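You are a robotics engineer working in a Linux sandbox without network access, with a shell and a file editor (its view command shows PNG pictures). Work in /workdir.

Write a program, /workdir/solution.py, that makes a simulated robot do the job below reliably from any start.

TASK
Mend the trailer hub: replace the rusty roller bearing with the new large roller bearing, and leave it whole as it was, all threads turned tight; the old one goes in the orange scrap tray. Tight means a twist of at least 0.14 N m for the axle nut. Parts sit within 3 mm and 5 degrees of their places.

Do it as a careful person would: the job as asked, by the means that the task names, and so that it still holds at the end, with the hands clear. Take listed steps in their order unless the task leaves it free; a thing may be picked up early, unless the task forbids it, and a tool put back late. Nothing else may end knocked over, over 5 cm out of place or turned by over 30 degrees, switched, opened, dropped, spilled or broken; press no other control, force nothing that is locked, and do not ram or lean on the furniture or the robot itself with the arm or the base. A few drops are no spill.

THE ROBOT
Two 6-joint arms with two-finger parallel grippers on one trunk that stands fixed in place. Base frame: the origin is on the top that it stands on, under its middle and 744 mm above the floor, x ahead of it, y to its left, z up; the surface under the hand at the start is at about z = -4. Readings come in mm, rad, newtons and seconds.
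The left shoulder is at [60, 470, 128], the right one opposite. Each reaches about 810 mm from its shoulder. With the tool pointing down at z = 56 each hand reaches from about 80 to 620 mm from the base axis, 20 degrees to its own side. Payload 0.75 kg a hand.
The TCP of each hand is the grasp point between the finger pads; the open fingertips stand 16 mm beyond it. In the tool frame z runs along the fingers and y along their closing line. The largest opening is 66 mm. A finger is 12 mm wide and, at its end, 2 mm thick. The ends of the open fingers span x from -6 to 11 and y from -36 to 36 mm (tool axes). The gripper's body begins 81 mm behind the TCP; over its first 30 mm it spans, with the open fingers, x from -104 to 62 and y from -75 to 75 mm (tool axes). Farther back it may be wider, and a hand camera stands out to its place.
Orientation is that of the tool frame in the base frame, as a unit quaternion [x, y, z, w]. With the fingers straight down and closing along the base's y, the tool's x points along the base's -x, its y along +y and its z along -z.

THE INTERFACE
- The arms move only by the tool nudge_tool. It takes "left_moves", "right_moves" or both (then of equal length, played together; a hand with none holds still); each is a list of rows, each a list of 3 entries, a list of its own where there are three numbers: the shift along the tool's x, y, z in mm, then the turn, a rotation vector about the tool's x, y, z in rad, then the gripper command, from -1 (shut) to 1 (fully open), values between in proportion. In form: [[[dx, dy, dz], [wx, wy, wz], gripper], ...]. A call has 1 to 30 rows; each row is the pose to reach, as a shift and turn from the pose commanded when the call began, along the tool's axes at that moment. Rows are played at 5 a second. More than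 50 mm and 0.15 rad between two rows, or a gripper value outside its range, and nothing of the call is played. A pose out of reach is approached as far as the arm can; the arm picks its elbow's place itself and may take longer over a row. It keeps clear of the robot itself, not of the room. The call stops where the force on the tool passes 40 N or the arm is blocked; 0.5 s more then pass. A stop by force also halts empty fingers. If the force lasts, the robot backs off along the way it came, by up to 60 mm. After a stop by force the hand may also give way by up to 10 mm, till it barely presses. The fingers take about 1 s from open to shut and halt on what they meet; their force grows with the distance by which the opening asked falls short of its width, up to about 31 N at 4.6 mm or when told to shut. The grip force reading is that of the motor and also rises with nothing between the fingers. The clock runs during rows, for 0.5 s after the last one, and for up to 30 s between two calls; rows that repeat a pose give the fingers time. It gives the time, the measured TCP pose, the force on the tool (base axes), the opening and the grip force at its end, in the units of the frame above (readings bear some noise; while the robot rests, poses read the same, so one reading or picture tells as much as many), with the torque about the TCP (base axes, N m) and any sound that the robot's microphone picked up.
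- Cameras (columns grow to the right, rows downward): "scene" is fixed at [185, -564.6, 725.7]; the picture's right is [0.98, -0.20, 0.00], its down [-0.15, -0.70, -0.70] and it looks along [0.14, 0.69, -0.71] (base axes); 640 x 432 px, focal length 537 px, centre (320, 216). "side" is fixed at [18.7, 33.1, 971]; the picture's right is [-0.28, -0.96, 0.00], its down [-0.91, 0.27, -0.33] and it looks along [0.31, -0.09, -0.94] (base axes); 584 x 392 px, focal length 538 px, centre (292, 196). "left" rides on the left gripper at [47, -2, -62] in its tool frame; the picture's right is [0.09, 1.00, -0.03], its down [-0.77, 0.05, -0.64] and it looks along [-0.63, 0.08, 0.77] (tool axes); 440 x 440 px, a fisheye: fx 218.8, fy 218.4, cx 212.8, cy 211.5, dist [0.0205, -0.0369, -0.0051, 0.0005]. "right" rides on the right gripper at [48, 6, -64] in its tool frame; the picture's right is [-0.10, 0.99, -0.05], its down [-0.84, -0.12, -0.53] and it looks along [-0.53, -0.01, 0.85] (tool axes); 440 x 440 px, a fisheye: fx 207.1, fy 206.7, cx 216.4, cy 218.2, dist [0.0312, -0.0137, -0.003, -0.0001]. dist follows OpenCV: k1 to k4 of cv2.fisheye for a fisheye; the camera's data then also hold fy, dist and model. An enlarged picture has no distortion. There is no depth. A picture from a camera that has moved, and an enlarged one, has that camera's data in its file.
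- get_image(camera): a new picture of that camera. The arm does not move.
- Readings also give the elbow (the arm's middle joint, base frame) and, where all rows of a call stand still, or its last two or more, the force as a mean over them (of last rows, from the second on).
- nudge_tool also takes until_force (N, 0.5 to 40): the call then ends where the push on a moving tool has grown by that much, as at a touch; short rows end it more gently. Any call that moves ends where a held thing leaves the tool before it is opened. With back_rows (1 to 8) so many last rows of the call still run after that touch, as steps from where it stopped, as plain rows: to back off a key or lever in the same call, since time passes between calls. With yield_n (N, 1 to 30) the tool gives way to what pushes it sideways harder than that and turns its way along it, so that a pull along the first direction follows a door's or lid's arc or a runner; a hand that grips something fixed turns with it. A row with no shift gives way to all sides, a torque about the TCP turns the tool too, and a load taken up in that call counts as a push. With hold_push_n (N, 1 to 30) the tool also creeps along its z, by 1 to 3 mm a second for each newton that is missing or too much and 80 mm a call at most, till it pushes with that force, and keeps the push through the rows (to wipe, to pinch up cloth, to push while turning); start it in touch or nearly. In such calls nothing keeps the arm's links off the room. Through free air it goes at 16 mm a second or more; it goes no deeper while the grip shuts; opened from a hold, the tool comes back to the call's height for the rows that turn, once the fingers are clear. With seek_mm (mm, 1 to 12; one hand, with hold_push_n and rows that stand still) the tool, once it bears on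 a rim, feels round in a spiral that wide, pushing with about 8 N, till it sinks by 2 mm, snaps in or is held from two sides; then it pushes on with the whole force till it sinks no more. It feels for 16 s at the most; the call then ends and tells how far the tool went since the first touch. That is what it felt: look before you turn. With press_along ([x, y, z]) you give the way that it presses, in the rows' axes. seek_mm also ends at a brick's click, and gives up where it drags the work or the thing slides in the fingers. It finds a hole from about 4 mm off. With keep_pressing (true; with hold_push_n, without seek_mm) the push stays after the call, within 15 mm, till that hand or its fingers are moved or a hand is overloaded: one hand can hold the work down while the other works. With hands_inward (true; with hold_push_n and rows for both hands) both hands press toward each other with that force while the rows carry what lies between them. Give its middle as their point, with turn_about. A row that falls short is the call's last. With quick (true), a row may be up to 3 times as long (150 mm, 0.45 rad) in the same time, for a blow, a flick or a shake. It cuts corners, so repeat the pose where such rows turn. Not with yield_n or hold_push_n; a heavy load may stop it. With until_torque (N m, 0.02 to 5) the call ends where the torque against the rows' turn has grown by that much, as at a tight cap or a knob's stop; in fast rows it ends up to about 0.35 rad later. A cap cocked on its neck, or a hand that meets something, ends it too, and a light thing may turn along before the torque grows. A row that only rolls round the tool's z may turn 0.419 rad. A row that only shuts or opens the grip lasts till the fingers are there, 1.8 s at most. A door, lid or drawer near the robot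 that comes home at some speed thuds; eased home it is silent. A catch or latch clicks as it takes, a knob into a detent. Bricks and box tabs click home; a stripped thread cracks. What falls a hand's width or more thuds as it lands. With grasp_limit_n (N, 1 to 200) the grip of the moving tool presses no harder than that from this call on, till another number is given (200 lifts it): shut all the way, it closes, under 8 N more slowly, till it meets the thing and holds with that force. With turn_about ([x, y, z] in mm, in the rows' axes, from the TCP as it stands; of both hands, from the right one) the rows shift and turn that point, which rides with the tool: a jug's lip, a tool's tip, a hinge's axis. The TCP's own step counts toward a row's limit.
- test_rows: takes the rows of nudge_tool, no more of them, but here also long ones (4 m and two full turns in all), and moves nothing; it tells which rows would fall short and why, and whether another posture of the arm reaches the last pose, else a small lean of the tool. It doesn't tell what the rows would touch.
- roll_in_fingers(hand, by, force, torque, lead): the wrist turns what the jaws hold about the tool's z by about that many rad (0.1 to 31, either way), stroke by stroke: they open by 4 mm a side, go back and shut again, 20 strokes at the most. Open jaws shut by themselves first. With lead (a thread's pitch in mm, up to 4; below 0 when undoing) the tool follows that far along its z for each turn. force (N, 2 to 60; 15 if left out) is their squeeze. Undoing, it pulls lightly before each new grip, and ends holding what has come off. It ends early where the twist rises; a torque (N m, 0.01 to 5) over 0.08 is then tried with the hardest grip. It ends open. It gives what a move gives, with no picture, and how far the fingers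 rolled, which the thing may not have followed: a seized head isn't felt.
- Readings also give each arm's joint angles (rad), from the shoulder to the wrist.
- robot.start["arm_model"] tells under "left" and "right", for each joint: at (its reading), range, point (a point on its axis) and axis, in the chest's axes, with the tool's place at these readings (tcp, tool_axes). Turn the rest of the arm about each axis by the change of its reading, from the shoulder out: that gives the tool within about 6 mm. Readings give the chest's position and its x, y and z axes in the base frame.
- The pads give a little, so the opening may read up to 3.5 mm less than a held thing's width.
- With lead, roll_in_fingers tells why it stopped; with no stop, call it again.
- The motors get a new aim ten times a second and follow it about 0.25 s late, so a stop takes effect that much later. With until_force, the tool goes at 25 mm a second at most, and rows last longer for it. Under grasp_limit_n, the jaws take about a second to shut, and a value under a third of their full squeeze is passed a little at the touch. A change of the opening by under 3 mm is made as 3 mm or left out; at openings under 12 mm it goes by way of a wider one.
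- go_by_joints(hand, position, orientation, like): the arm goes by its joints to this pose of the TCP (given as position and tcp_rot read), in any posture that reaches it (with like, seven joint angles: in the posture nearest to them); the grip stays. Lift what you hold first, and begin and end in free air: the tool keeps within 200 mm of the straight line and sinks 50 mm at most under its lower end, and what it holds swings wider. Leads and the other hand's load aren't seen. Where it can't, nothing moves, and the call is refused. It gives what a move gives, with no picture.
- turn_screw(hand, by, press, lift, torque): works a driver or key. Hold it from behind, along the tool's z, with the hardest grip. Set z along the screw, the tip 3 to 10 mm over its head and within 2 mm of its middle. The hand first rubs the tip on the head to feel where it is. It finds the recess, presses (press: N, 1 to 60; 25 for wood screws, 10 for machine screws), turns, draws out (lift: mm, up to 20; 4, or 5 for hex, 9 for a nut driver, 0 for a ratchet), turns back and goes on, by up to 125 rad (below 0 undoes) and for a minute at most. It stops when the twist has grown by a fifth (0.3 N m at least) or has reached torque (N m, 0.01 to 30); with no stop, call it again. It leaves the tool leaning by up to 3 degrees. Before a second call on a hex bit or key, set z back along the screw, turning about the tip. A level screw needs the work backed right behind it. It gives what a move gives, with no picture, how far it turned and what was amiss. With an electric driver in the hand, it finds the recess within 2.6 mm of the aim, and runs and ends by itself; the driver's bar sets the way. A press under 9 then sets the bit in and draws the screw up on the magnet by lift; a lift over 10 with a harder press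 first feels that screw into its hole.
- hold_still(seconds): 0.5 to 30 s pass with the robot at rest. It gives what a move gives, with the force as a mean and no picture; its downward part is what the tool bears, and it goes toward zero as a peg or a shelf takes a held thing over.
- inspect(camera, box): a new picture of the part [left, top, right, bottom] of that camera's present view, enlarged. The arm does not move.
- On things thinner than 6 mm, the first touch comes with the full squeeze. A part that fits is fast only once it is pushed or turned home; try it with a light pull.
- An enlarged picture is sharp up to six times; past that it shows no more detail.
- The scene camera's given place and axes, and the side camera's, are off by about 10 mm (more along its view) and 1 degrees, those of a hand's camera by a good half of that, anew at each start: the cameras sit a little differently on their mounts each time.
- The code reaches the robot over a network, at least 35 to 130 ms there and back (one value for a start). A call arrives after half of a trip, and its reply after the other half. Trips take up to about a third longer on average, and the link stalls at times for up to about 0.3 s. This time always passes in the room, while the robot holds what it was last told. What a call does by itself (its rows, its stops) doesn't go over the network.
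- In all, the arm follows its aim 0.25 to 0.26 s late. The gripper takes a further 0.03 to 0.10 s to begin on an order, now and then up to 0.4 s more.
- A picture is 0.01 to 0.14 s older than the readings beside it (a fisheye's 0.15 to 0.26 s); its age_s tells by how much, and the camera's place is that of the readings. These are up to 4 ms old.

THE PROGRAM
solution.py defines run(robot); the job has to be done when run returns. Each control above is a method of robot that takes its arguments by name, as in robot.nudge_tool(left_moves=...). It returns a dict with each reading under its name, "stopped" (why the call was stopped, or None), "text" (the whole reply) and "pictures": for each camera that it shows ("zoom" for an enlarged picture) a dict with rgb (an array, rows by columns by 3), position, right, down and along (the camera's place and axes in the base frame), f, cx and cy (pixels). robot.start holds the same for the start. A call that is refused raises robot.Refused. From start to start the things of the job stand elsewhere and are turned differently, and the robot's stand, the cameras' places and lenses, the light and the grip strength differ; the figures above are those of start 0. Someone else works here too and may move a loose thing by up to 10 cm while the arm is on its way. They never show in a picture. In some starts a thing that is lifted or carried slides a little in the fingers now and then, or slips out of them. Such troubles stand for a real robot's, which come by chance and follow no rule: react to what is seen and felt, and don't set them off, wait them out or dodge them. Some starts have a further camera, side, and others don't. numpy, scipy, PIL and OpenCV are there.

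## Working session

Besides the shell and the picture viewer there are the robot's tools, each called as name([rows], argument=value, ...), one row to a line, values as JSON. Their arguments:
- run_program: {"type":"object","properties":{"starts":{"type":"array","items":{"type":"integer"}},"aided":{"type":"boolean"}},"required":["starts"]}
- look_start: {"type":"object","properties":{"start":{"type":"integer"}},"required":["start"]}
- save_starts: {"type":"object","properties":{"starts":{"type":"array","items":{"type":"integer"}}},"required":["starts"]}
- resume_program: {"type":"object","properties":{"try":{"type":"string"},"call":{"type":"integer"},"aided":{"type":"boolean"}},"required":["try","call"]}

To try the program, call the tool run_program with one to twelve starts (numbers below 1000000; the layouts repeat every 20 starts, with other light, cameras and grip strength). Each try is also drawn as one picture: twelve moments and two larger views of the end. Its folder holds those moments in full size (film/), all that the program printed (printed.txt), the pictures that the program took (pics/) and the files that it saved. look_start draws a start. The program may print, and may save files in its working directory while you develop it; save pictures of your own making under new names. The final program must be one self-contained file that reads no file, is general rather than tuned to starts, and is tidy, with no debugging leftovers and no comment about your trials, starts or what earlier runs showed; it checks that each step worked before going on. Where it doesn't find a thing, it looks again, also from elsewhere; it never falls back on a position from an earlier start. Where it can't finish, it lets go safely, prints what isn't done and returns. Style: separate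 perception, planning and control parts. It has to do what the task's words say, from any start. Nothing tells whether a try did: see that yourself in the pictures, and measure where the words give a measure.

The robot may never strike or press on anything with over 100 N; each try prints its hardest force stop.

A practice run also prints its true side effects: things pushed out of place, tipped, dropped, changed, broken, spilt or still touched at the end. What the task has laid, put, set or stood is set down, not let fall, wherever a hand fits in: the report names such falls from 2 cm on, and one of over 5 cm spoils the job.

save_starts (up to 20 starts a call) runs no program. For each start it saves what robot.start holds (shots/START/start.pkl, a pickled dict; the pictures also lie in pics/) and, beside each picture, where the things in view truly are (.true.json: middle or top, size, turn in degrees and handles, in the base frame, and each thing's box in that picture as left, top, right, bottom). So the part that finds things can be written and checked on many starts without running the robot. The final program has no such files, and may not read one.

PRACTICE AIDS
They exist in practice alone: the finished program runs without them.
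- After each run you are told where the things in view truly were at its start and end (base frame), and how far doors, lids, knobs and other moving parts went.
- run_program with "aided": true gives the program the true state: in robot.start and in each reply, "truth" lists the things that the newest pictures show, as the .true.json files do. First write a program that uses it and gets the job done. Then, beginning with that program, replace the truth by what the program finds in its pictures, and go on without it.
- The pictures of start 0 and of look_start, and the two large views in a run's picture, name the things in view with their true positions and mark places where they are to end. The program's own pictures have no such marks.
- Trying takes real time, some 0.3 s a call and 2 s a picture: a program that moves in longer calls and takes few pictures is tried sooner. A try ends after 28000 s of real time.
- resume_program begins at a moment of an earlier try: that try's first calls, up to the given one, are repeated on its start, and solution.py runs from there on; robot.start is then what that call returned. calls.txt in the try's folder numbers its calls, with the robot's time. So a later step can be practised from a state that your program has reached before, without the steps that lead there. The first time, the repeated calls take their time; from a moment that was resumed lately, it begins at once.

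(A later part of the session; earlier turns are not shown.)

View /workdir/view/a.png

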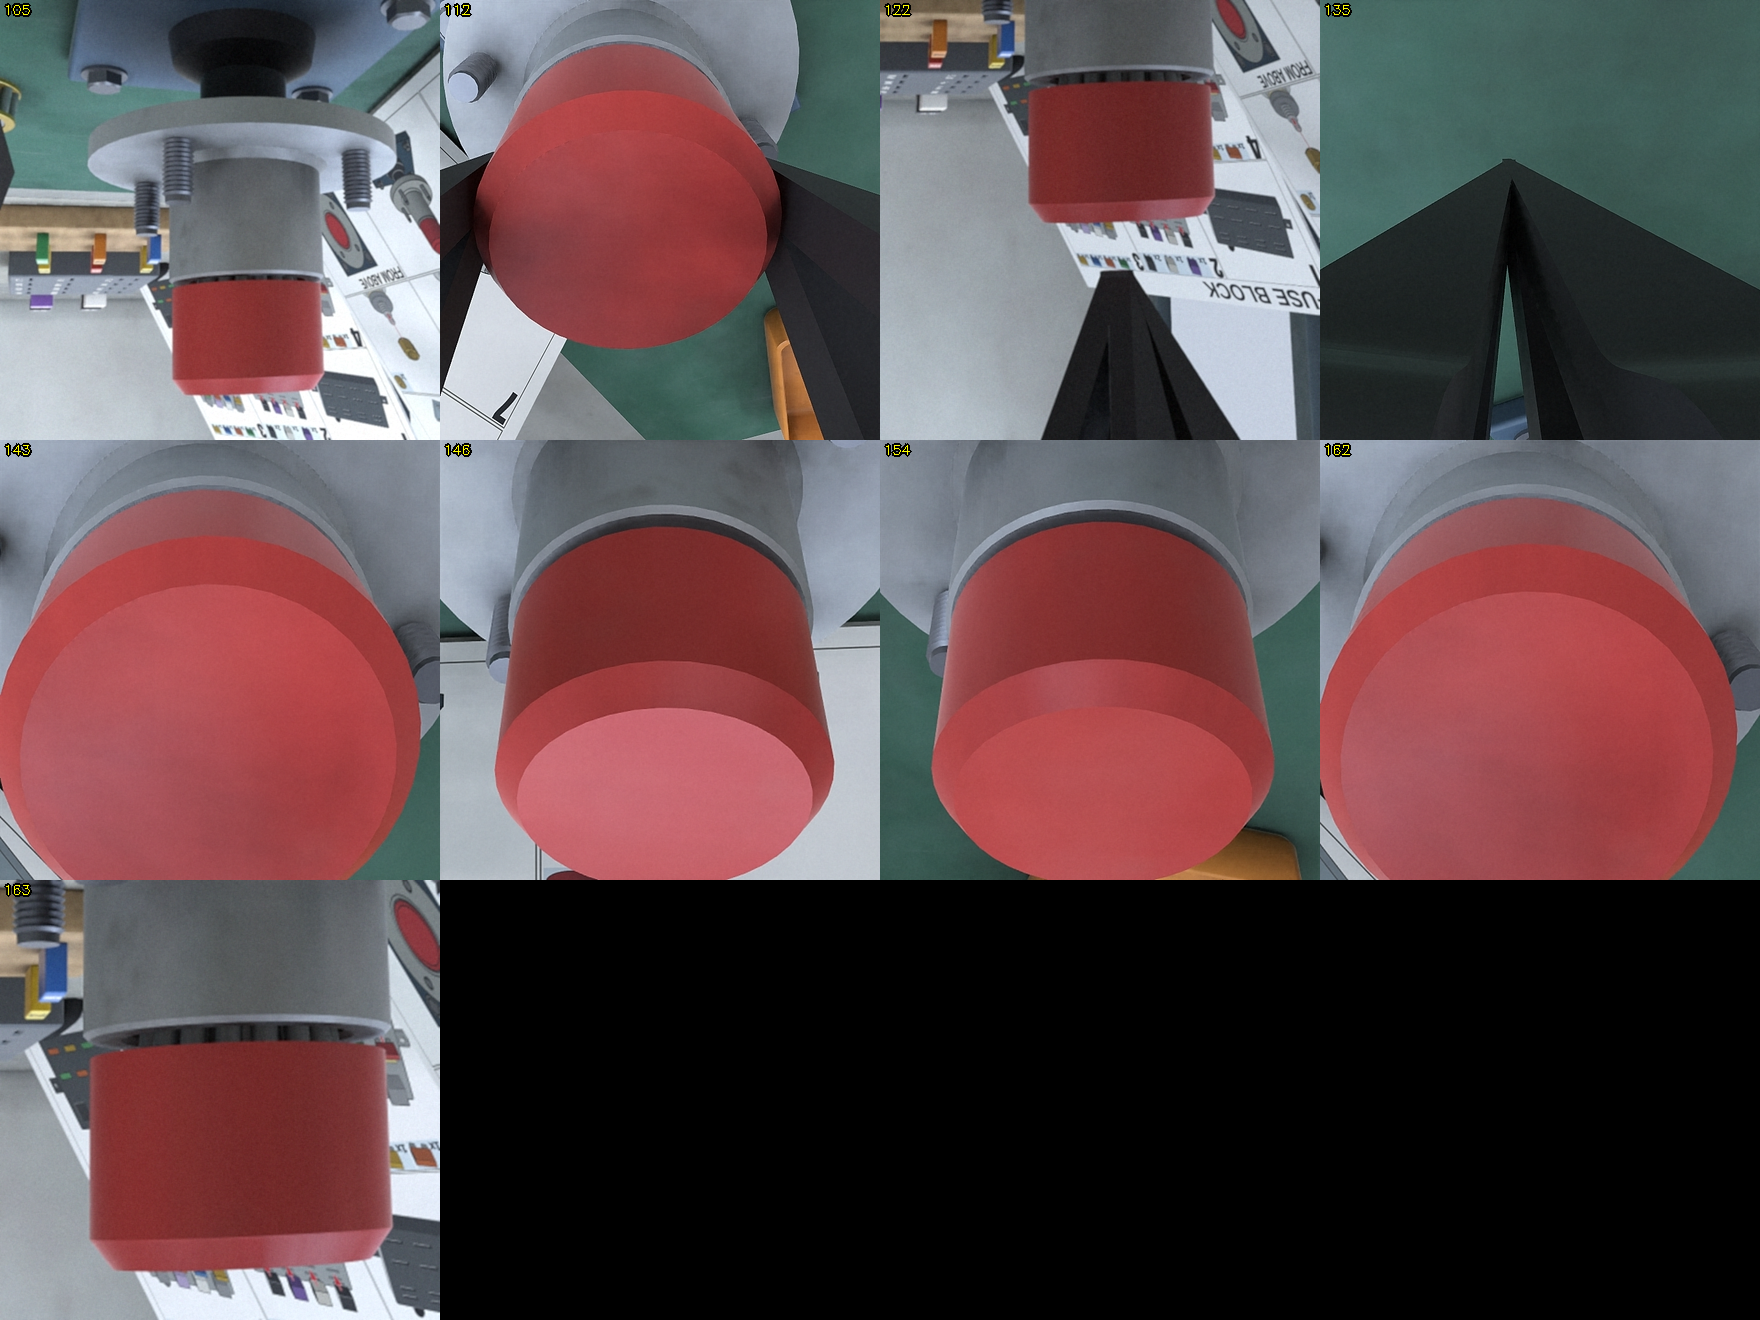

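```bash
cd /workdir && ls -la . src tools runs && cat src/10_geometry.py src/50_control.py
```

```text
.:
total 104
drwxr-xr-x 10 agent agent  4096 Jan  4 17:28 .
drwxr-xr-x 22 root  root   4096 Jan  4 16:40 ..
drwx------  3 agent agent  4096 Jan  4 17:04 .config
-rw-r--r--  1 agent agent   618 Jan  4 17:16 build.py
-rw-r--r--  1 agent agent  2346 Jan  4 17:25 devhooks.py
-rw-r--r--  1 agent agent  3926 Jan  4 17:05 devlib.py
-rw-r--r--  1 agent agent  1397 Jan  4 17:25 exp.py
-rw-r--r--  1 agent agent   152 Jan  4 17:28 last.sh
drwxr-xr-x  2 agent agent  4096 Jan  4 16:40 pics
drwxr-xr-x 12 agent agent  4096 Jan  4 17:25 runs
drwxr-xr-x 12 agent agent  4096 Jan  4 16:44 shots
-rw-r--r--  1 agent agent 41921 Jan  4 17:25 solution.py
drwxr-xr-x  2 agent agent  4096 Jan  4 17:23 src
drwxr-xr-x  3 agent agent  4096 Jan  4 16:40 start0
drwxr-xr-x  2 agent agent  4096 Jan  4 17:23 tools
drwxr-xr-x  2 agent agent  4096 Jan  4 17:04 view

runs:
total 48
drwxr-xr-x 12 agent agent 4096 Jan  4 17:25 .
drwxr-xr-x 10 agent agent 4096 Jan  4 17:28 ..
drwxr-xr-x  4 agent agent 4096 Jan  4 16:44 002_start0
drwxr-xr-x  4 agent agent 4096 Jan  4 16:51 003_start0
drwxr-xr-x  4 agent agent 4096 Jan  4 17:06 004_start3
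drwxr-xr-x  4 agent agent 4096 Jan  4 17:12 005_start1
drwxr-xr-x  4 agent agent 4096 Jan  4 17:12 005_start3
drwxr-xr-x  4 agent agent 4096 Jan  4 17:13 005_start7
drwxr-xr-x  4 agent agent 4096 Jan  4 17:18 006_start1
drwxr-xr-x  4 agent agent 4096 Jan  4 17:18 006_start3
drwxr-xr-x  4 agent agent 4096 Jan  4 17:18 006_start5
drwxr-xr-x  4 agent agent 4096 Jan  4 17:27 007_start3

src:
total 52
drwxr-xr-x  2 agent agent  4096 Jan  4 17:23 .
drwxr-xr-x 10 agent agent  4096 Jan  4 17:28 ..
-rw-r--r--  1 agent agent  4414 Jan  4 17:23 10_geometry.py
-rw-r--r--  1 agent agent  9364 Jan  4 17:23 20_views.py
-rw-r--r--  1 agent agent  8732 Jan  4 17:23 30_shapes.py
-rw-r--r--  1 agent agent 11440 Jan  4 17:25 50_control.py

tools:
total 72
drwxr-xr-x  2 agent agent 4096 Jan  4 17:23 .
drwxr-xr-x 10 agent agent 4096 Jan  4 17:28 ..
-rw-r--r--  1 agent agent  697 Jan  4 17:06 act.py
-rw-r--r--  1 agent agent 1425 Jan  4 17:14 cal0.py
-rw-r--r--  1 agent agent 1210 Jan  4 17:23 env.py
-rw-r--r--  1 agent agent  615 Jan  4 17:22 fing.py
-rw-r--r--  1 agent agent 1031 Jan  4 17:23 hub0.py
-rw-r--r--  1 agent agent  925 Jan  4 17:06 kin.py
-rw-r--r--  1 agent agent 2257 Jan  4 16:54 kin0.py
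-rw-r--r--  1 agent agent  712 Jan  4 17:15 lead0.py
-rw-r--r--  1 agent agent  989 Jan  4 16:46 ls_truth.py
-rw-r--r--  1 agent agent  836 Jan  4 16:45 mont.py
-rw-r--r--  1 agent agent 3864 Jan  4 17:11 sfm.py
-rw-r--r--  1 agent agent 2879 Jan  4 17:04 sfm0.py
-rw-r--r--  1 agent agent 4409 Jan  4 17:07 sfm1.py
-rw-r--r--  1 agent agent 1374 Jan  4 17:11 sfm2.py
-rw-r--r--  1 agent agent 1881 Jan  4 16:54 vis.py
import itertools
from dataclasses import dataclass, field

import cv2
import numpy as np
from scipy.spatial.transform import Rotation

# =============================================================================
# Geometry and kinematics
# =============================================================================

UP = np.array([0.0, 0.0, 1.0])
HANDS = ("left", "right")
SIDE = {"left": 1.0, "right": -1.0}
FULL_OPENING = 66.0
FINGERTIP = 16.4  # how far the fingertips stand beyond the TCP
PAD_MIDDLE = 3.4  # where the fingertips' middle lies along the tool's x


class Failure(Exception):
    """A step that cannot be brought to its end."""


def unit(v):
    v = np.asarray(v, float)
    return v / (np.linalg.norm(v, axis=-1, keepdims=True) + 1e-12)


def turn(rotation_vector):
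    return Rotation.from_rotvec(rotation_vector).as_matrix()


def turn_of(matrix):
    return Rotation.from_matrix(matrix).as_rotvec()


def turn_onto(a, b):
    """The shortest rotation that takes direction a to direction b."""
    normal = np.cross(a, b)
    return turn(unit(normal) * np.arctan2(np.linalg.norm(normal), np.dot(a, b)))


def angle_between(a, b):
    return float(np.arctan2(np.linalg.norm(np.cross(a, b)), np.dot(a, b)))


def wrapped(angle, period=2 * np.pi):
    return (angle + period / 2) % period - period / 2


@dataclass
class Pose:
    p: np.ndarray
    R: np.ndarray = field(default_factory=lambda: np.eye(3))

    def __post_init__(self):
        self.p = np.array(self.p, float)

    def __matmul__(self, other):
        return Pose(self.p + self.R @ other.p, self.R @ other.R)

    def inverse(self):
        return Pose(-self.R.T @ self.p, self.R.T)

    def apply(self, points):
        return np.asarray(points, float) @ self.R.T + self.p

    def shifted(self, by):
        return Pose(self.p + by, self.R)

    def at_height(self, z):
        return Pose([self.p[0], self.p[1], z], self.R)

    def toward(self, other, part):
        return Pose(self.p + part * (other.p - self.p),
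                    turn(part * turn_of(other.R @ self.R.T)) @ self.R)

    @property
    def axis(self):
        return self.R[:, 2]


def nearest_rotation(matrix):
    u, _, vt = np.linalg.svd(matrix)
    return u @ vt


class Chain:
    """The six turning joints of one arm, as the robot's own model gives them."""

    def __init__(self, model, chest):
        self.joints = [j for j, (low, high) in enumerate(model["range"]) if high > low]
        self.reference = np.array(model["at"])[self.joints]
        self.limits = np.array(model["range"])[self.joints]
        self.points = np.array(model["point"])[self.joints] + chest
        self.axes = unit(np.array(model["axis"])[self.joints])
        self.tool = Pose(np.array(model["tcp"]) + chest,
                         nearest_rotation(np.array(model["tool_axes"]).T))
        self.shoulder = self.points[1]

    def forward(self, q):
        """The tool's pose and the Jacobian at these joint angles."""
        link, points, axes = Pose(np.zeros(3)), [], []
        turns = turn(self.axes * (q - self.reference)[:, None])
        for point, axis, R in zip(self.points, self.axes, turns):
            points.append(link.apply(point))
            axes.append(link.R @ axis)
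            link = link @ Pose(point - R @ point, R)
        tool = link @ self.tool
        return tool, np.vstack([np.cross(axes, tool.p - np.array(points)).T, np.array(axes).T])

    def solve(self, goal, q):
        """Joint angles near q that give the pose, or None if it is out of reach."""
        q = np.array(q, float)
        for _ in range(40):
            tool, jacobian = self.forward(q)
            miss = np.r_[goal.p - tool.p, turn_of(goal.R @ tool.R.T)]
            if np.abs(miss[:3]).max() < 1e-3 and np.abs(miss[3:]).max() < 1e-5:
                return q
            step = np.linalg.lstsq(jacobian, miss, rcond=None)[0]
            q += step * min(1.0, 0.4 / np.abs(step).max())
        return None


def gauss_newton(residual, x, rounds, step=1e-3):
    """Minimise the squares of residual(x); gives x and its covariance."""
    x = np.array(x, float)
    for _ in range(rounds):
        r = residual(x)
        jacobian = np.array([(residual(x + step * e) - r) / step for e in np.eye(len(x))]).T
        covariance = np.linalg.inv(jacobian.T @ jacobian + 1e-9 * np.eye(len(x)))
        x -= covariance @ jacobian.T @ r
    return x, covariance


# =============================================================================
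# Control: the arms
# =============================================================================


def tool_axes(heading, lean=0.0, sway=0.0):
    """Fingers down, the camera facing `heading`; `lean` swings the fingertips that way."""
    return turn(heading * UP) @ turn([sway, 0, 0]) @ turn([0, -lean, 0]) @ np.diag([-1.0, 1.0, -1.0])


class Arm:
    """What is known of one arm: its readings, its errors and what it was last told."""

    def __init__(self, hand, start):
        self.hand = hand
        self.chain = Chain(start["arm_model"][hand], np.array(start["chest position"]))
        self.given_mount = self.chain.tool.inverse() @ View(start["pictures"][hand]).pose
        self.offsets, self.mount, self.shift = np.zeros(6), self.given_mount, np.zeros(3)
        self.learnt_leads = np.zeros((2, 6))
        self.read(start)
        self.asked_opening = self.opening
        self.aim = self.q.copy()

    def read(self, reply):
        name = self.hand + "_"
        q = np.array(reply[name + "joint angles"])[self.chain.joints]
        tool, jacobian = self.chain.forward(q)
        axes = Rotation.from_quat(reply[name + "tcp_rot"]).as_matrix()
        miss = np.r_[reply[name + "position"] - tool.p, turn_of(axes @ tool.R.T)]
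        trust = np.repeat([0.004, 0.8], 3)
        self.q = q + np.linalg.lstsq(np.vstack([trust[:, None] * jacobian, np.eye(6)]),
                                     np.r_[trust * miss, np.zeros(6)], rcond=None)[0]
        self.opening = reply[name + "gripper_width"]
        self.force = np.array(reply[name + "wrist_force"])
        self.torque = np.array(reply[name + "torque"])

    def pose_at(self, q):
        return self.chain.forward(q + self.offsets)[0].shifted(self.shift)

    @property
    def pose(self):
        """Where the tool truly is."""
        return self.pose_at(self.q)

    def joints_for(self, pose, near=None, elbow=0.29):
        """The readings at which the tool truly has this pose; None if it is out of reach."""
        q = self.chain.solve(pose.shifted(-self.shift), (self.q if near is None else near) + self.offsets)
        if q is None:
            return None
        q -= self.offsets
        low, high = self.chain.limits.T
        return q if q[2] > elbow and np.all((q > low + 0.03) & (q < high - 0.03)) else None

    def bearing_to(self, point):
        x, y = (np.asarray(point)[:2] - self.chain.shoulder[:2])
        return np.arctan2(y, x)

    def leads(self, q):
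        """How far each joint's aim must lead it against friction and weight (back, forth)."""
        reach = np.linalg.norm((self.chain.forward(q)[0].p - self.chain.shoulder)[:2])
        usual = [[-2.5, -0.085 * reach, -14, -4, -6, -3], [2.5, 4 - 0.02 * reach, 4, 4, 4, 3]]
        return np.array(usual) / 1000 + self.learnt_leads

    def aims_along(self, path):
        """Joint aims that take the sticking joints along a path, and each joint's last way."""
        aims, aim, q, ways = [], self.aim.copy(), self.q.copy(), np.full(6, -1)
        for wanted in path:
            moving = np.abs(wanted - q) > 0.0007
            ways[moving] = (wanted > q)[moving]
            q[moving] = wanted[moving]
            aim = np.where(moving, wanted + self.leads(wanted)[ways, np.arange(6)], aim)
            aims.append(aim)
        return aims, ways

    def learn_leads(self, ways):
        change = self.aim - self.q - self.leads(self.q)
        for joint, way in enumerate(ways):
            if way >= 0:
                self.learnt_leads[way, joint] += 0.6 * change[way, joint]
                self.learnt_leads[1 - way, joint] += 0.2 * change[way, joint]

    def rows(self, aims):
        origin = self.chain.forward(self.aim)[0].inverse()
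        steps = [origin @ self.chain.forward(aim)[0] for aim in aims]
        grip = float(np.clip(2 * self.asked_opening / FULL_OPENING - 1, -1, 1))
        return [[step.p.tolist(), turn_of(step.R).tolist(), grip] for step in steps]

    def straight_path(self, goal, pace):
        """Joint angles along the straight way to the goal, easing in and out."""
        begin = self.pose
        length = max(np.linalg.norm(goal.p - begin.p) / pace,
                     np.linalg.norm(turn_of(goal.R @ begin.R.T)) / 0.1)
        steps = np.ones(int(np.ceil(length + 1e-6)))
        if length > 0.5:
            steps = np.r_[0.5, steps[1:], 0.5, 0.2]
        path = [self.q]
        for part in np.cumsum(steps) / steps.sum():
            path.append(self.joints_for(begin.toward(goal, part), path[-1], min(0.26, self.q[2] - 0.02)))
            if path[-1] is None:
                raise Failure(f"the {self.hand} hand cannot reach {np.round(goal.p)}")
        return path[1:]


class Rig:
    """Moves the arms and takes pictures, all in true (calibrated) poses."""

    def __init__(self, robot):
        self.robot = robot
        self.arms = {hand: Arm(hand, robot.start) for hand in HANDS}
        self.lenses = {name: View(picture) for name, picture in robot.start["pictures"].items()}
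        self.at_rest = True

    def call(self, name, **arguments):
        reply = getattr(self.robot, name)(**arguments)
        if "left_position" in reply:
            for arm in self.arms.values():
                arm.read(reply)
        return reply

    def play(self, aims, **options):
        """Send joint aims ({arm: [aim, ...]}) as rows. Gives why it stopped, or None."""
        count = max(map(len, aims.values()))
        for first in range(0, count, 30):
            rows = range(first, min(first + 30, count))
            chunk = {arm: [own[min(k, len(own) - 1)] for k in rows] for arm, own in aims.items()}
            moves = {arm.hand + "_moves": arm.rows(own) for arm, own in chunk.items()}
            stopped = self.call("nudge_tool", **moves, **options)["stopped"]
            self.at_rest = False
            for arm, own in chunk.items():
                arm.aim = arm.q + arm.leads(arm.q).mean(0) if stopped else own[-1]
            if stopped:
                return stopped
        return None

    def glide(self, goals, pace=30.0, free=True):
        """Move tools ({arm: pose}) straight. `free` tells that they touch nothing at the end."""
        plans = {arm: arm.aims_along(arm.straight_path(goal, pace)) for arm, goal in goals.items()}
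        stopped = self.play({arm: aims for arm, (aims, _) in plans.items()})
        if free and not stopped:
            for arm, (_, ways) in plans.items():
                arm.learn_leads(ways)
        return stopped

    def reach(self, arm, goal, pace=30.0, height=2.5):
        """Move a tool through free air, and correct it until it is there."""
        for _ in range(5):
            if self.glide({arm: goal}, pace):
                return
            miss = arm.pose.p - goal.p
            if np.linalg.norm(miss[:2]) < 3.0 and abs(miss[2]) < height:
                break
            pace = max(1.5, np.linalg.norm(miss) / 4)
        self.trim(arm, goal.p)

    def trim(self, arm, place, point=np.zeros(3), within=0.4):
        """Bring a point of the tool over a place by the wrist alone, which takes the finest steps."""
        for _ in range(5):
            tool = arm.pose
            miss = (place - tool.apply(point))[:2]
            if np.linalg.norm(miss) < within:
                break
            jacobian = arm.chain.forward(arm.q + arm.offsets)[1][:, 3:5]
            rates = jacobian[:3] + np.cross(jacobian[3:].T, tool.R @ point).T
            wanted = arm.q + np.r_[0, 0, 0, 0.9 * np.linalg.solve(rates[:2], miss), 0]
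            aims, ways = arm.aims_along([wanted])
            if self.play({arm: [arm.aim + part * (aims[0] - arm.aim) for part in (0.6, 0.85, 1)]}):
                break
            arm.learn_leads(ways)

    def restate_aim(self, arm):
        """Tell the arm in free air to stay, so that its aim is exactly known again."""
        aim = arm.q + (arm.leads(arm.q) - arm.learnt_leads).mean(0)
        pose = arm.chain.forward(aim)[0]
        self.call("go_by_joints", hand=arm.hand, position=pose.p.tolist(),
                  orientation=Rotation.from_matrix(pose.R).as_quat().tolist(),
                  like=np.insert(aim, 2, 0.0).tolist())
        arm.aim, arm.learnt_leads, self.at_rest = aim, np.zeros((2, 6)), False

    def set_fingers(self, arm, opening, **options):
        arm.asked_opening = min(opening, FULL_OPENING)
        self.play({arm: [arm.aim] * 2}, **options)

    def lens(self, camera):
        """The camera's whole view as it now stands, without a new picture."""
        view = self.lenses[camera]
        if camera in self.arms:
            arm = self.arms[camera]
            view.tool, view.opening = arm.pose, arm.opening
            view.pose = view.tool @ arm.mount
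        return view

    def look(self, camera, around=None):
        """A picture with its true pose; an enlarged one if points to show are given."""
        if not self.at_rest:
            self.call("hold_still", seconds=0.6)
            self.at_rest = True
        if around is None:
            view = View(self.call("get_image", camera=camera)["pictures"][camera])
        else:
            whole = self.lens(camera)
            pixels = whole.project(around)
            low = np.clip(np.floor(pixels.min(0)), 0, whole.size - 24)
            high = np.clip(np.ceil(pixels.max(0)), low + 24, whole.size)
            box = [int(v) for v in np.r_[low, high]]
            view = View(self.call("inspect", camera=camera, box=box)["pictures"]["zoom"])
        if camera in self.arms:
            arm = self.arms[camera]
            correction = arm.pose @ arm.chain.forward(arm.q)[0].inverse()
            view.tool = correction @ view.pose @ arm.given_mount.inverse()
            view.pose, view.opening = view.tool @ arm.mount, arm.opening
        return view


# Poses of the right hand for the calibration (the left takes them mirrored, one later):
# x, distance from the middle, z, heading, lean and sway in degrees.
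SURVEY = [(300, 110, 200, 0, 0, 0), (300, 260, 250, 60, 20, 0), (200, 110, 215, 0, 28, 0),
          (250, 250, 200, -55, 0, 0), (300, 120, 200, -25, -18, 0), (330, 260, 200, 100, 0, 0),
          (260, 110, 210, 30, 0, 18), (200, 250, 210, 10, 12, -20), (270, 120, 205, -50, 8, 12),
          (340, 260, 200, 45, -16, 0), (310, 120, 205, 55, 22, 0), (290, 250, 215, -10, 5, 22)]


def calibrate(rig):
    """Look at the room from many poses and work out where the hands truly are."""
    arms = list(rig.arms.values())
    calibration = Calibration({arm.hand: arm.given_mount for arm in arms})
    for arm in arms:
        rig.restate_aim(arm)
    for k in range(len(SURVEY)):
        goals = {}
        for arm in arms:
            side = SIDE[arm.hand]
            x, y, z, *angles = SURVEY[(k + (side > 0)) % len(SURVEY)]
            goals[arm] = Pose([x, side * y, z], tool_axes(*np.radians(angles) * [-side, 1, -side]))
        rig.glide(goals)
        for arm in arms:
            view = rig.look(arm.hand)
            calibration.add(Shot(arm.hand, view, arm.chain, arm.chain.solve(view.tool, arm.q)))
    calibration.solve()
    for arm in arms:
        arm.offsets, arm.mount, arm.shift = calibration.result(arm.hand)
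    for shot in calibration.shots:
        arm = rig.arms[shot.hand]
        shot.view.tool = arm.pose_at(shot.q)
        shot.view.pose = shot.view.tool @ arm.mount
    return calibration
```

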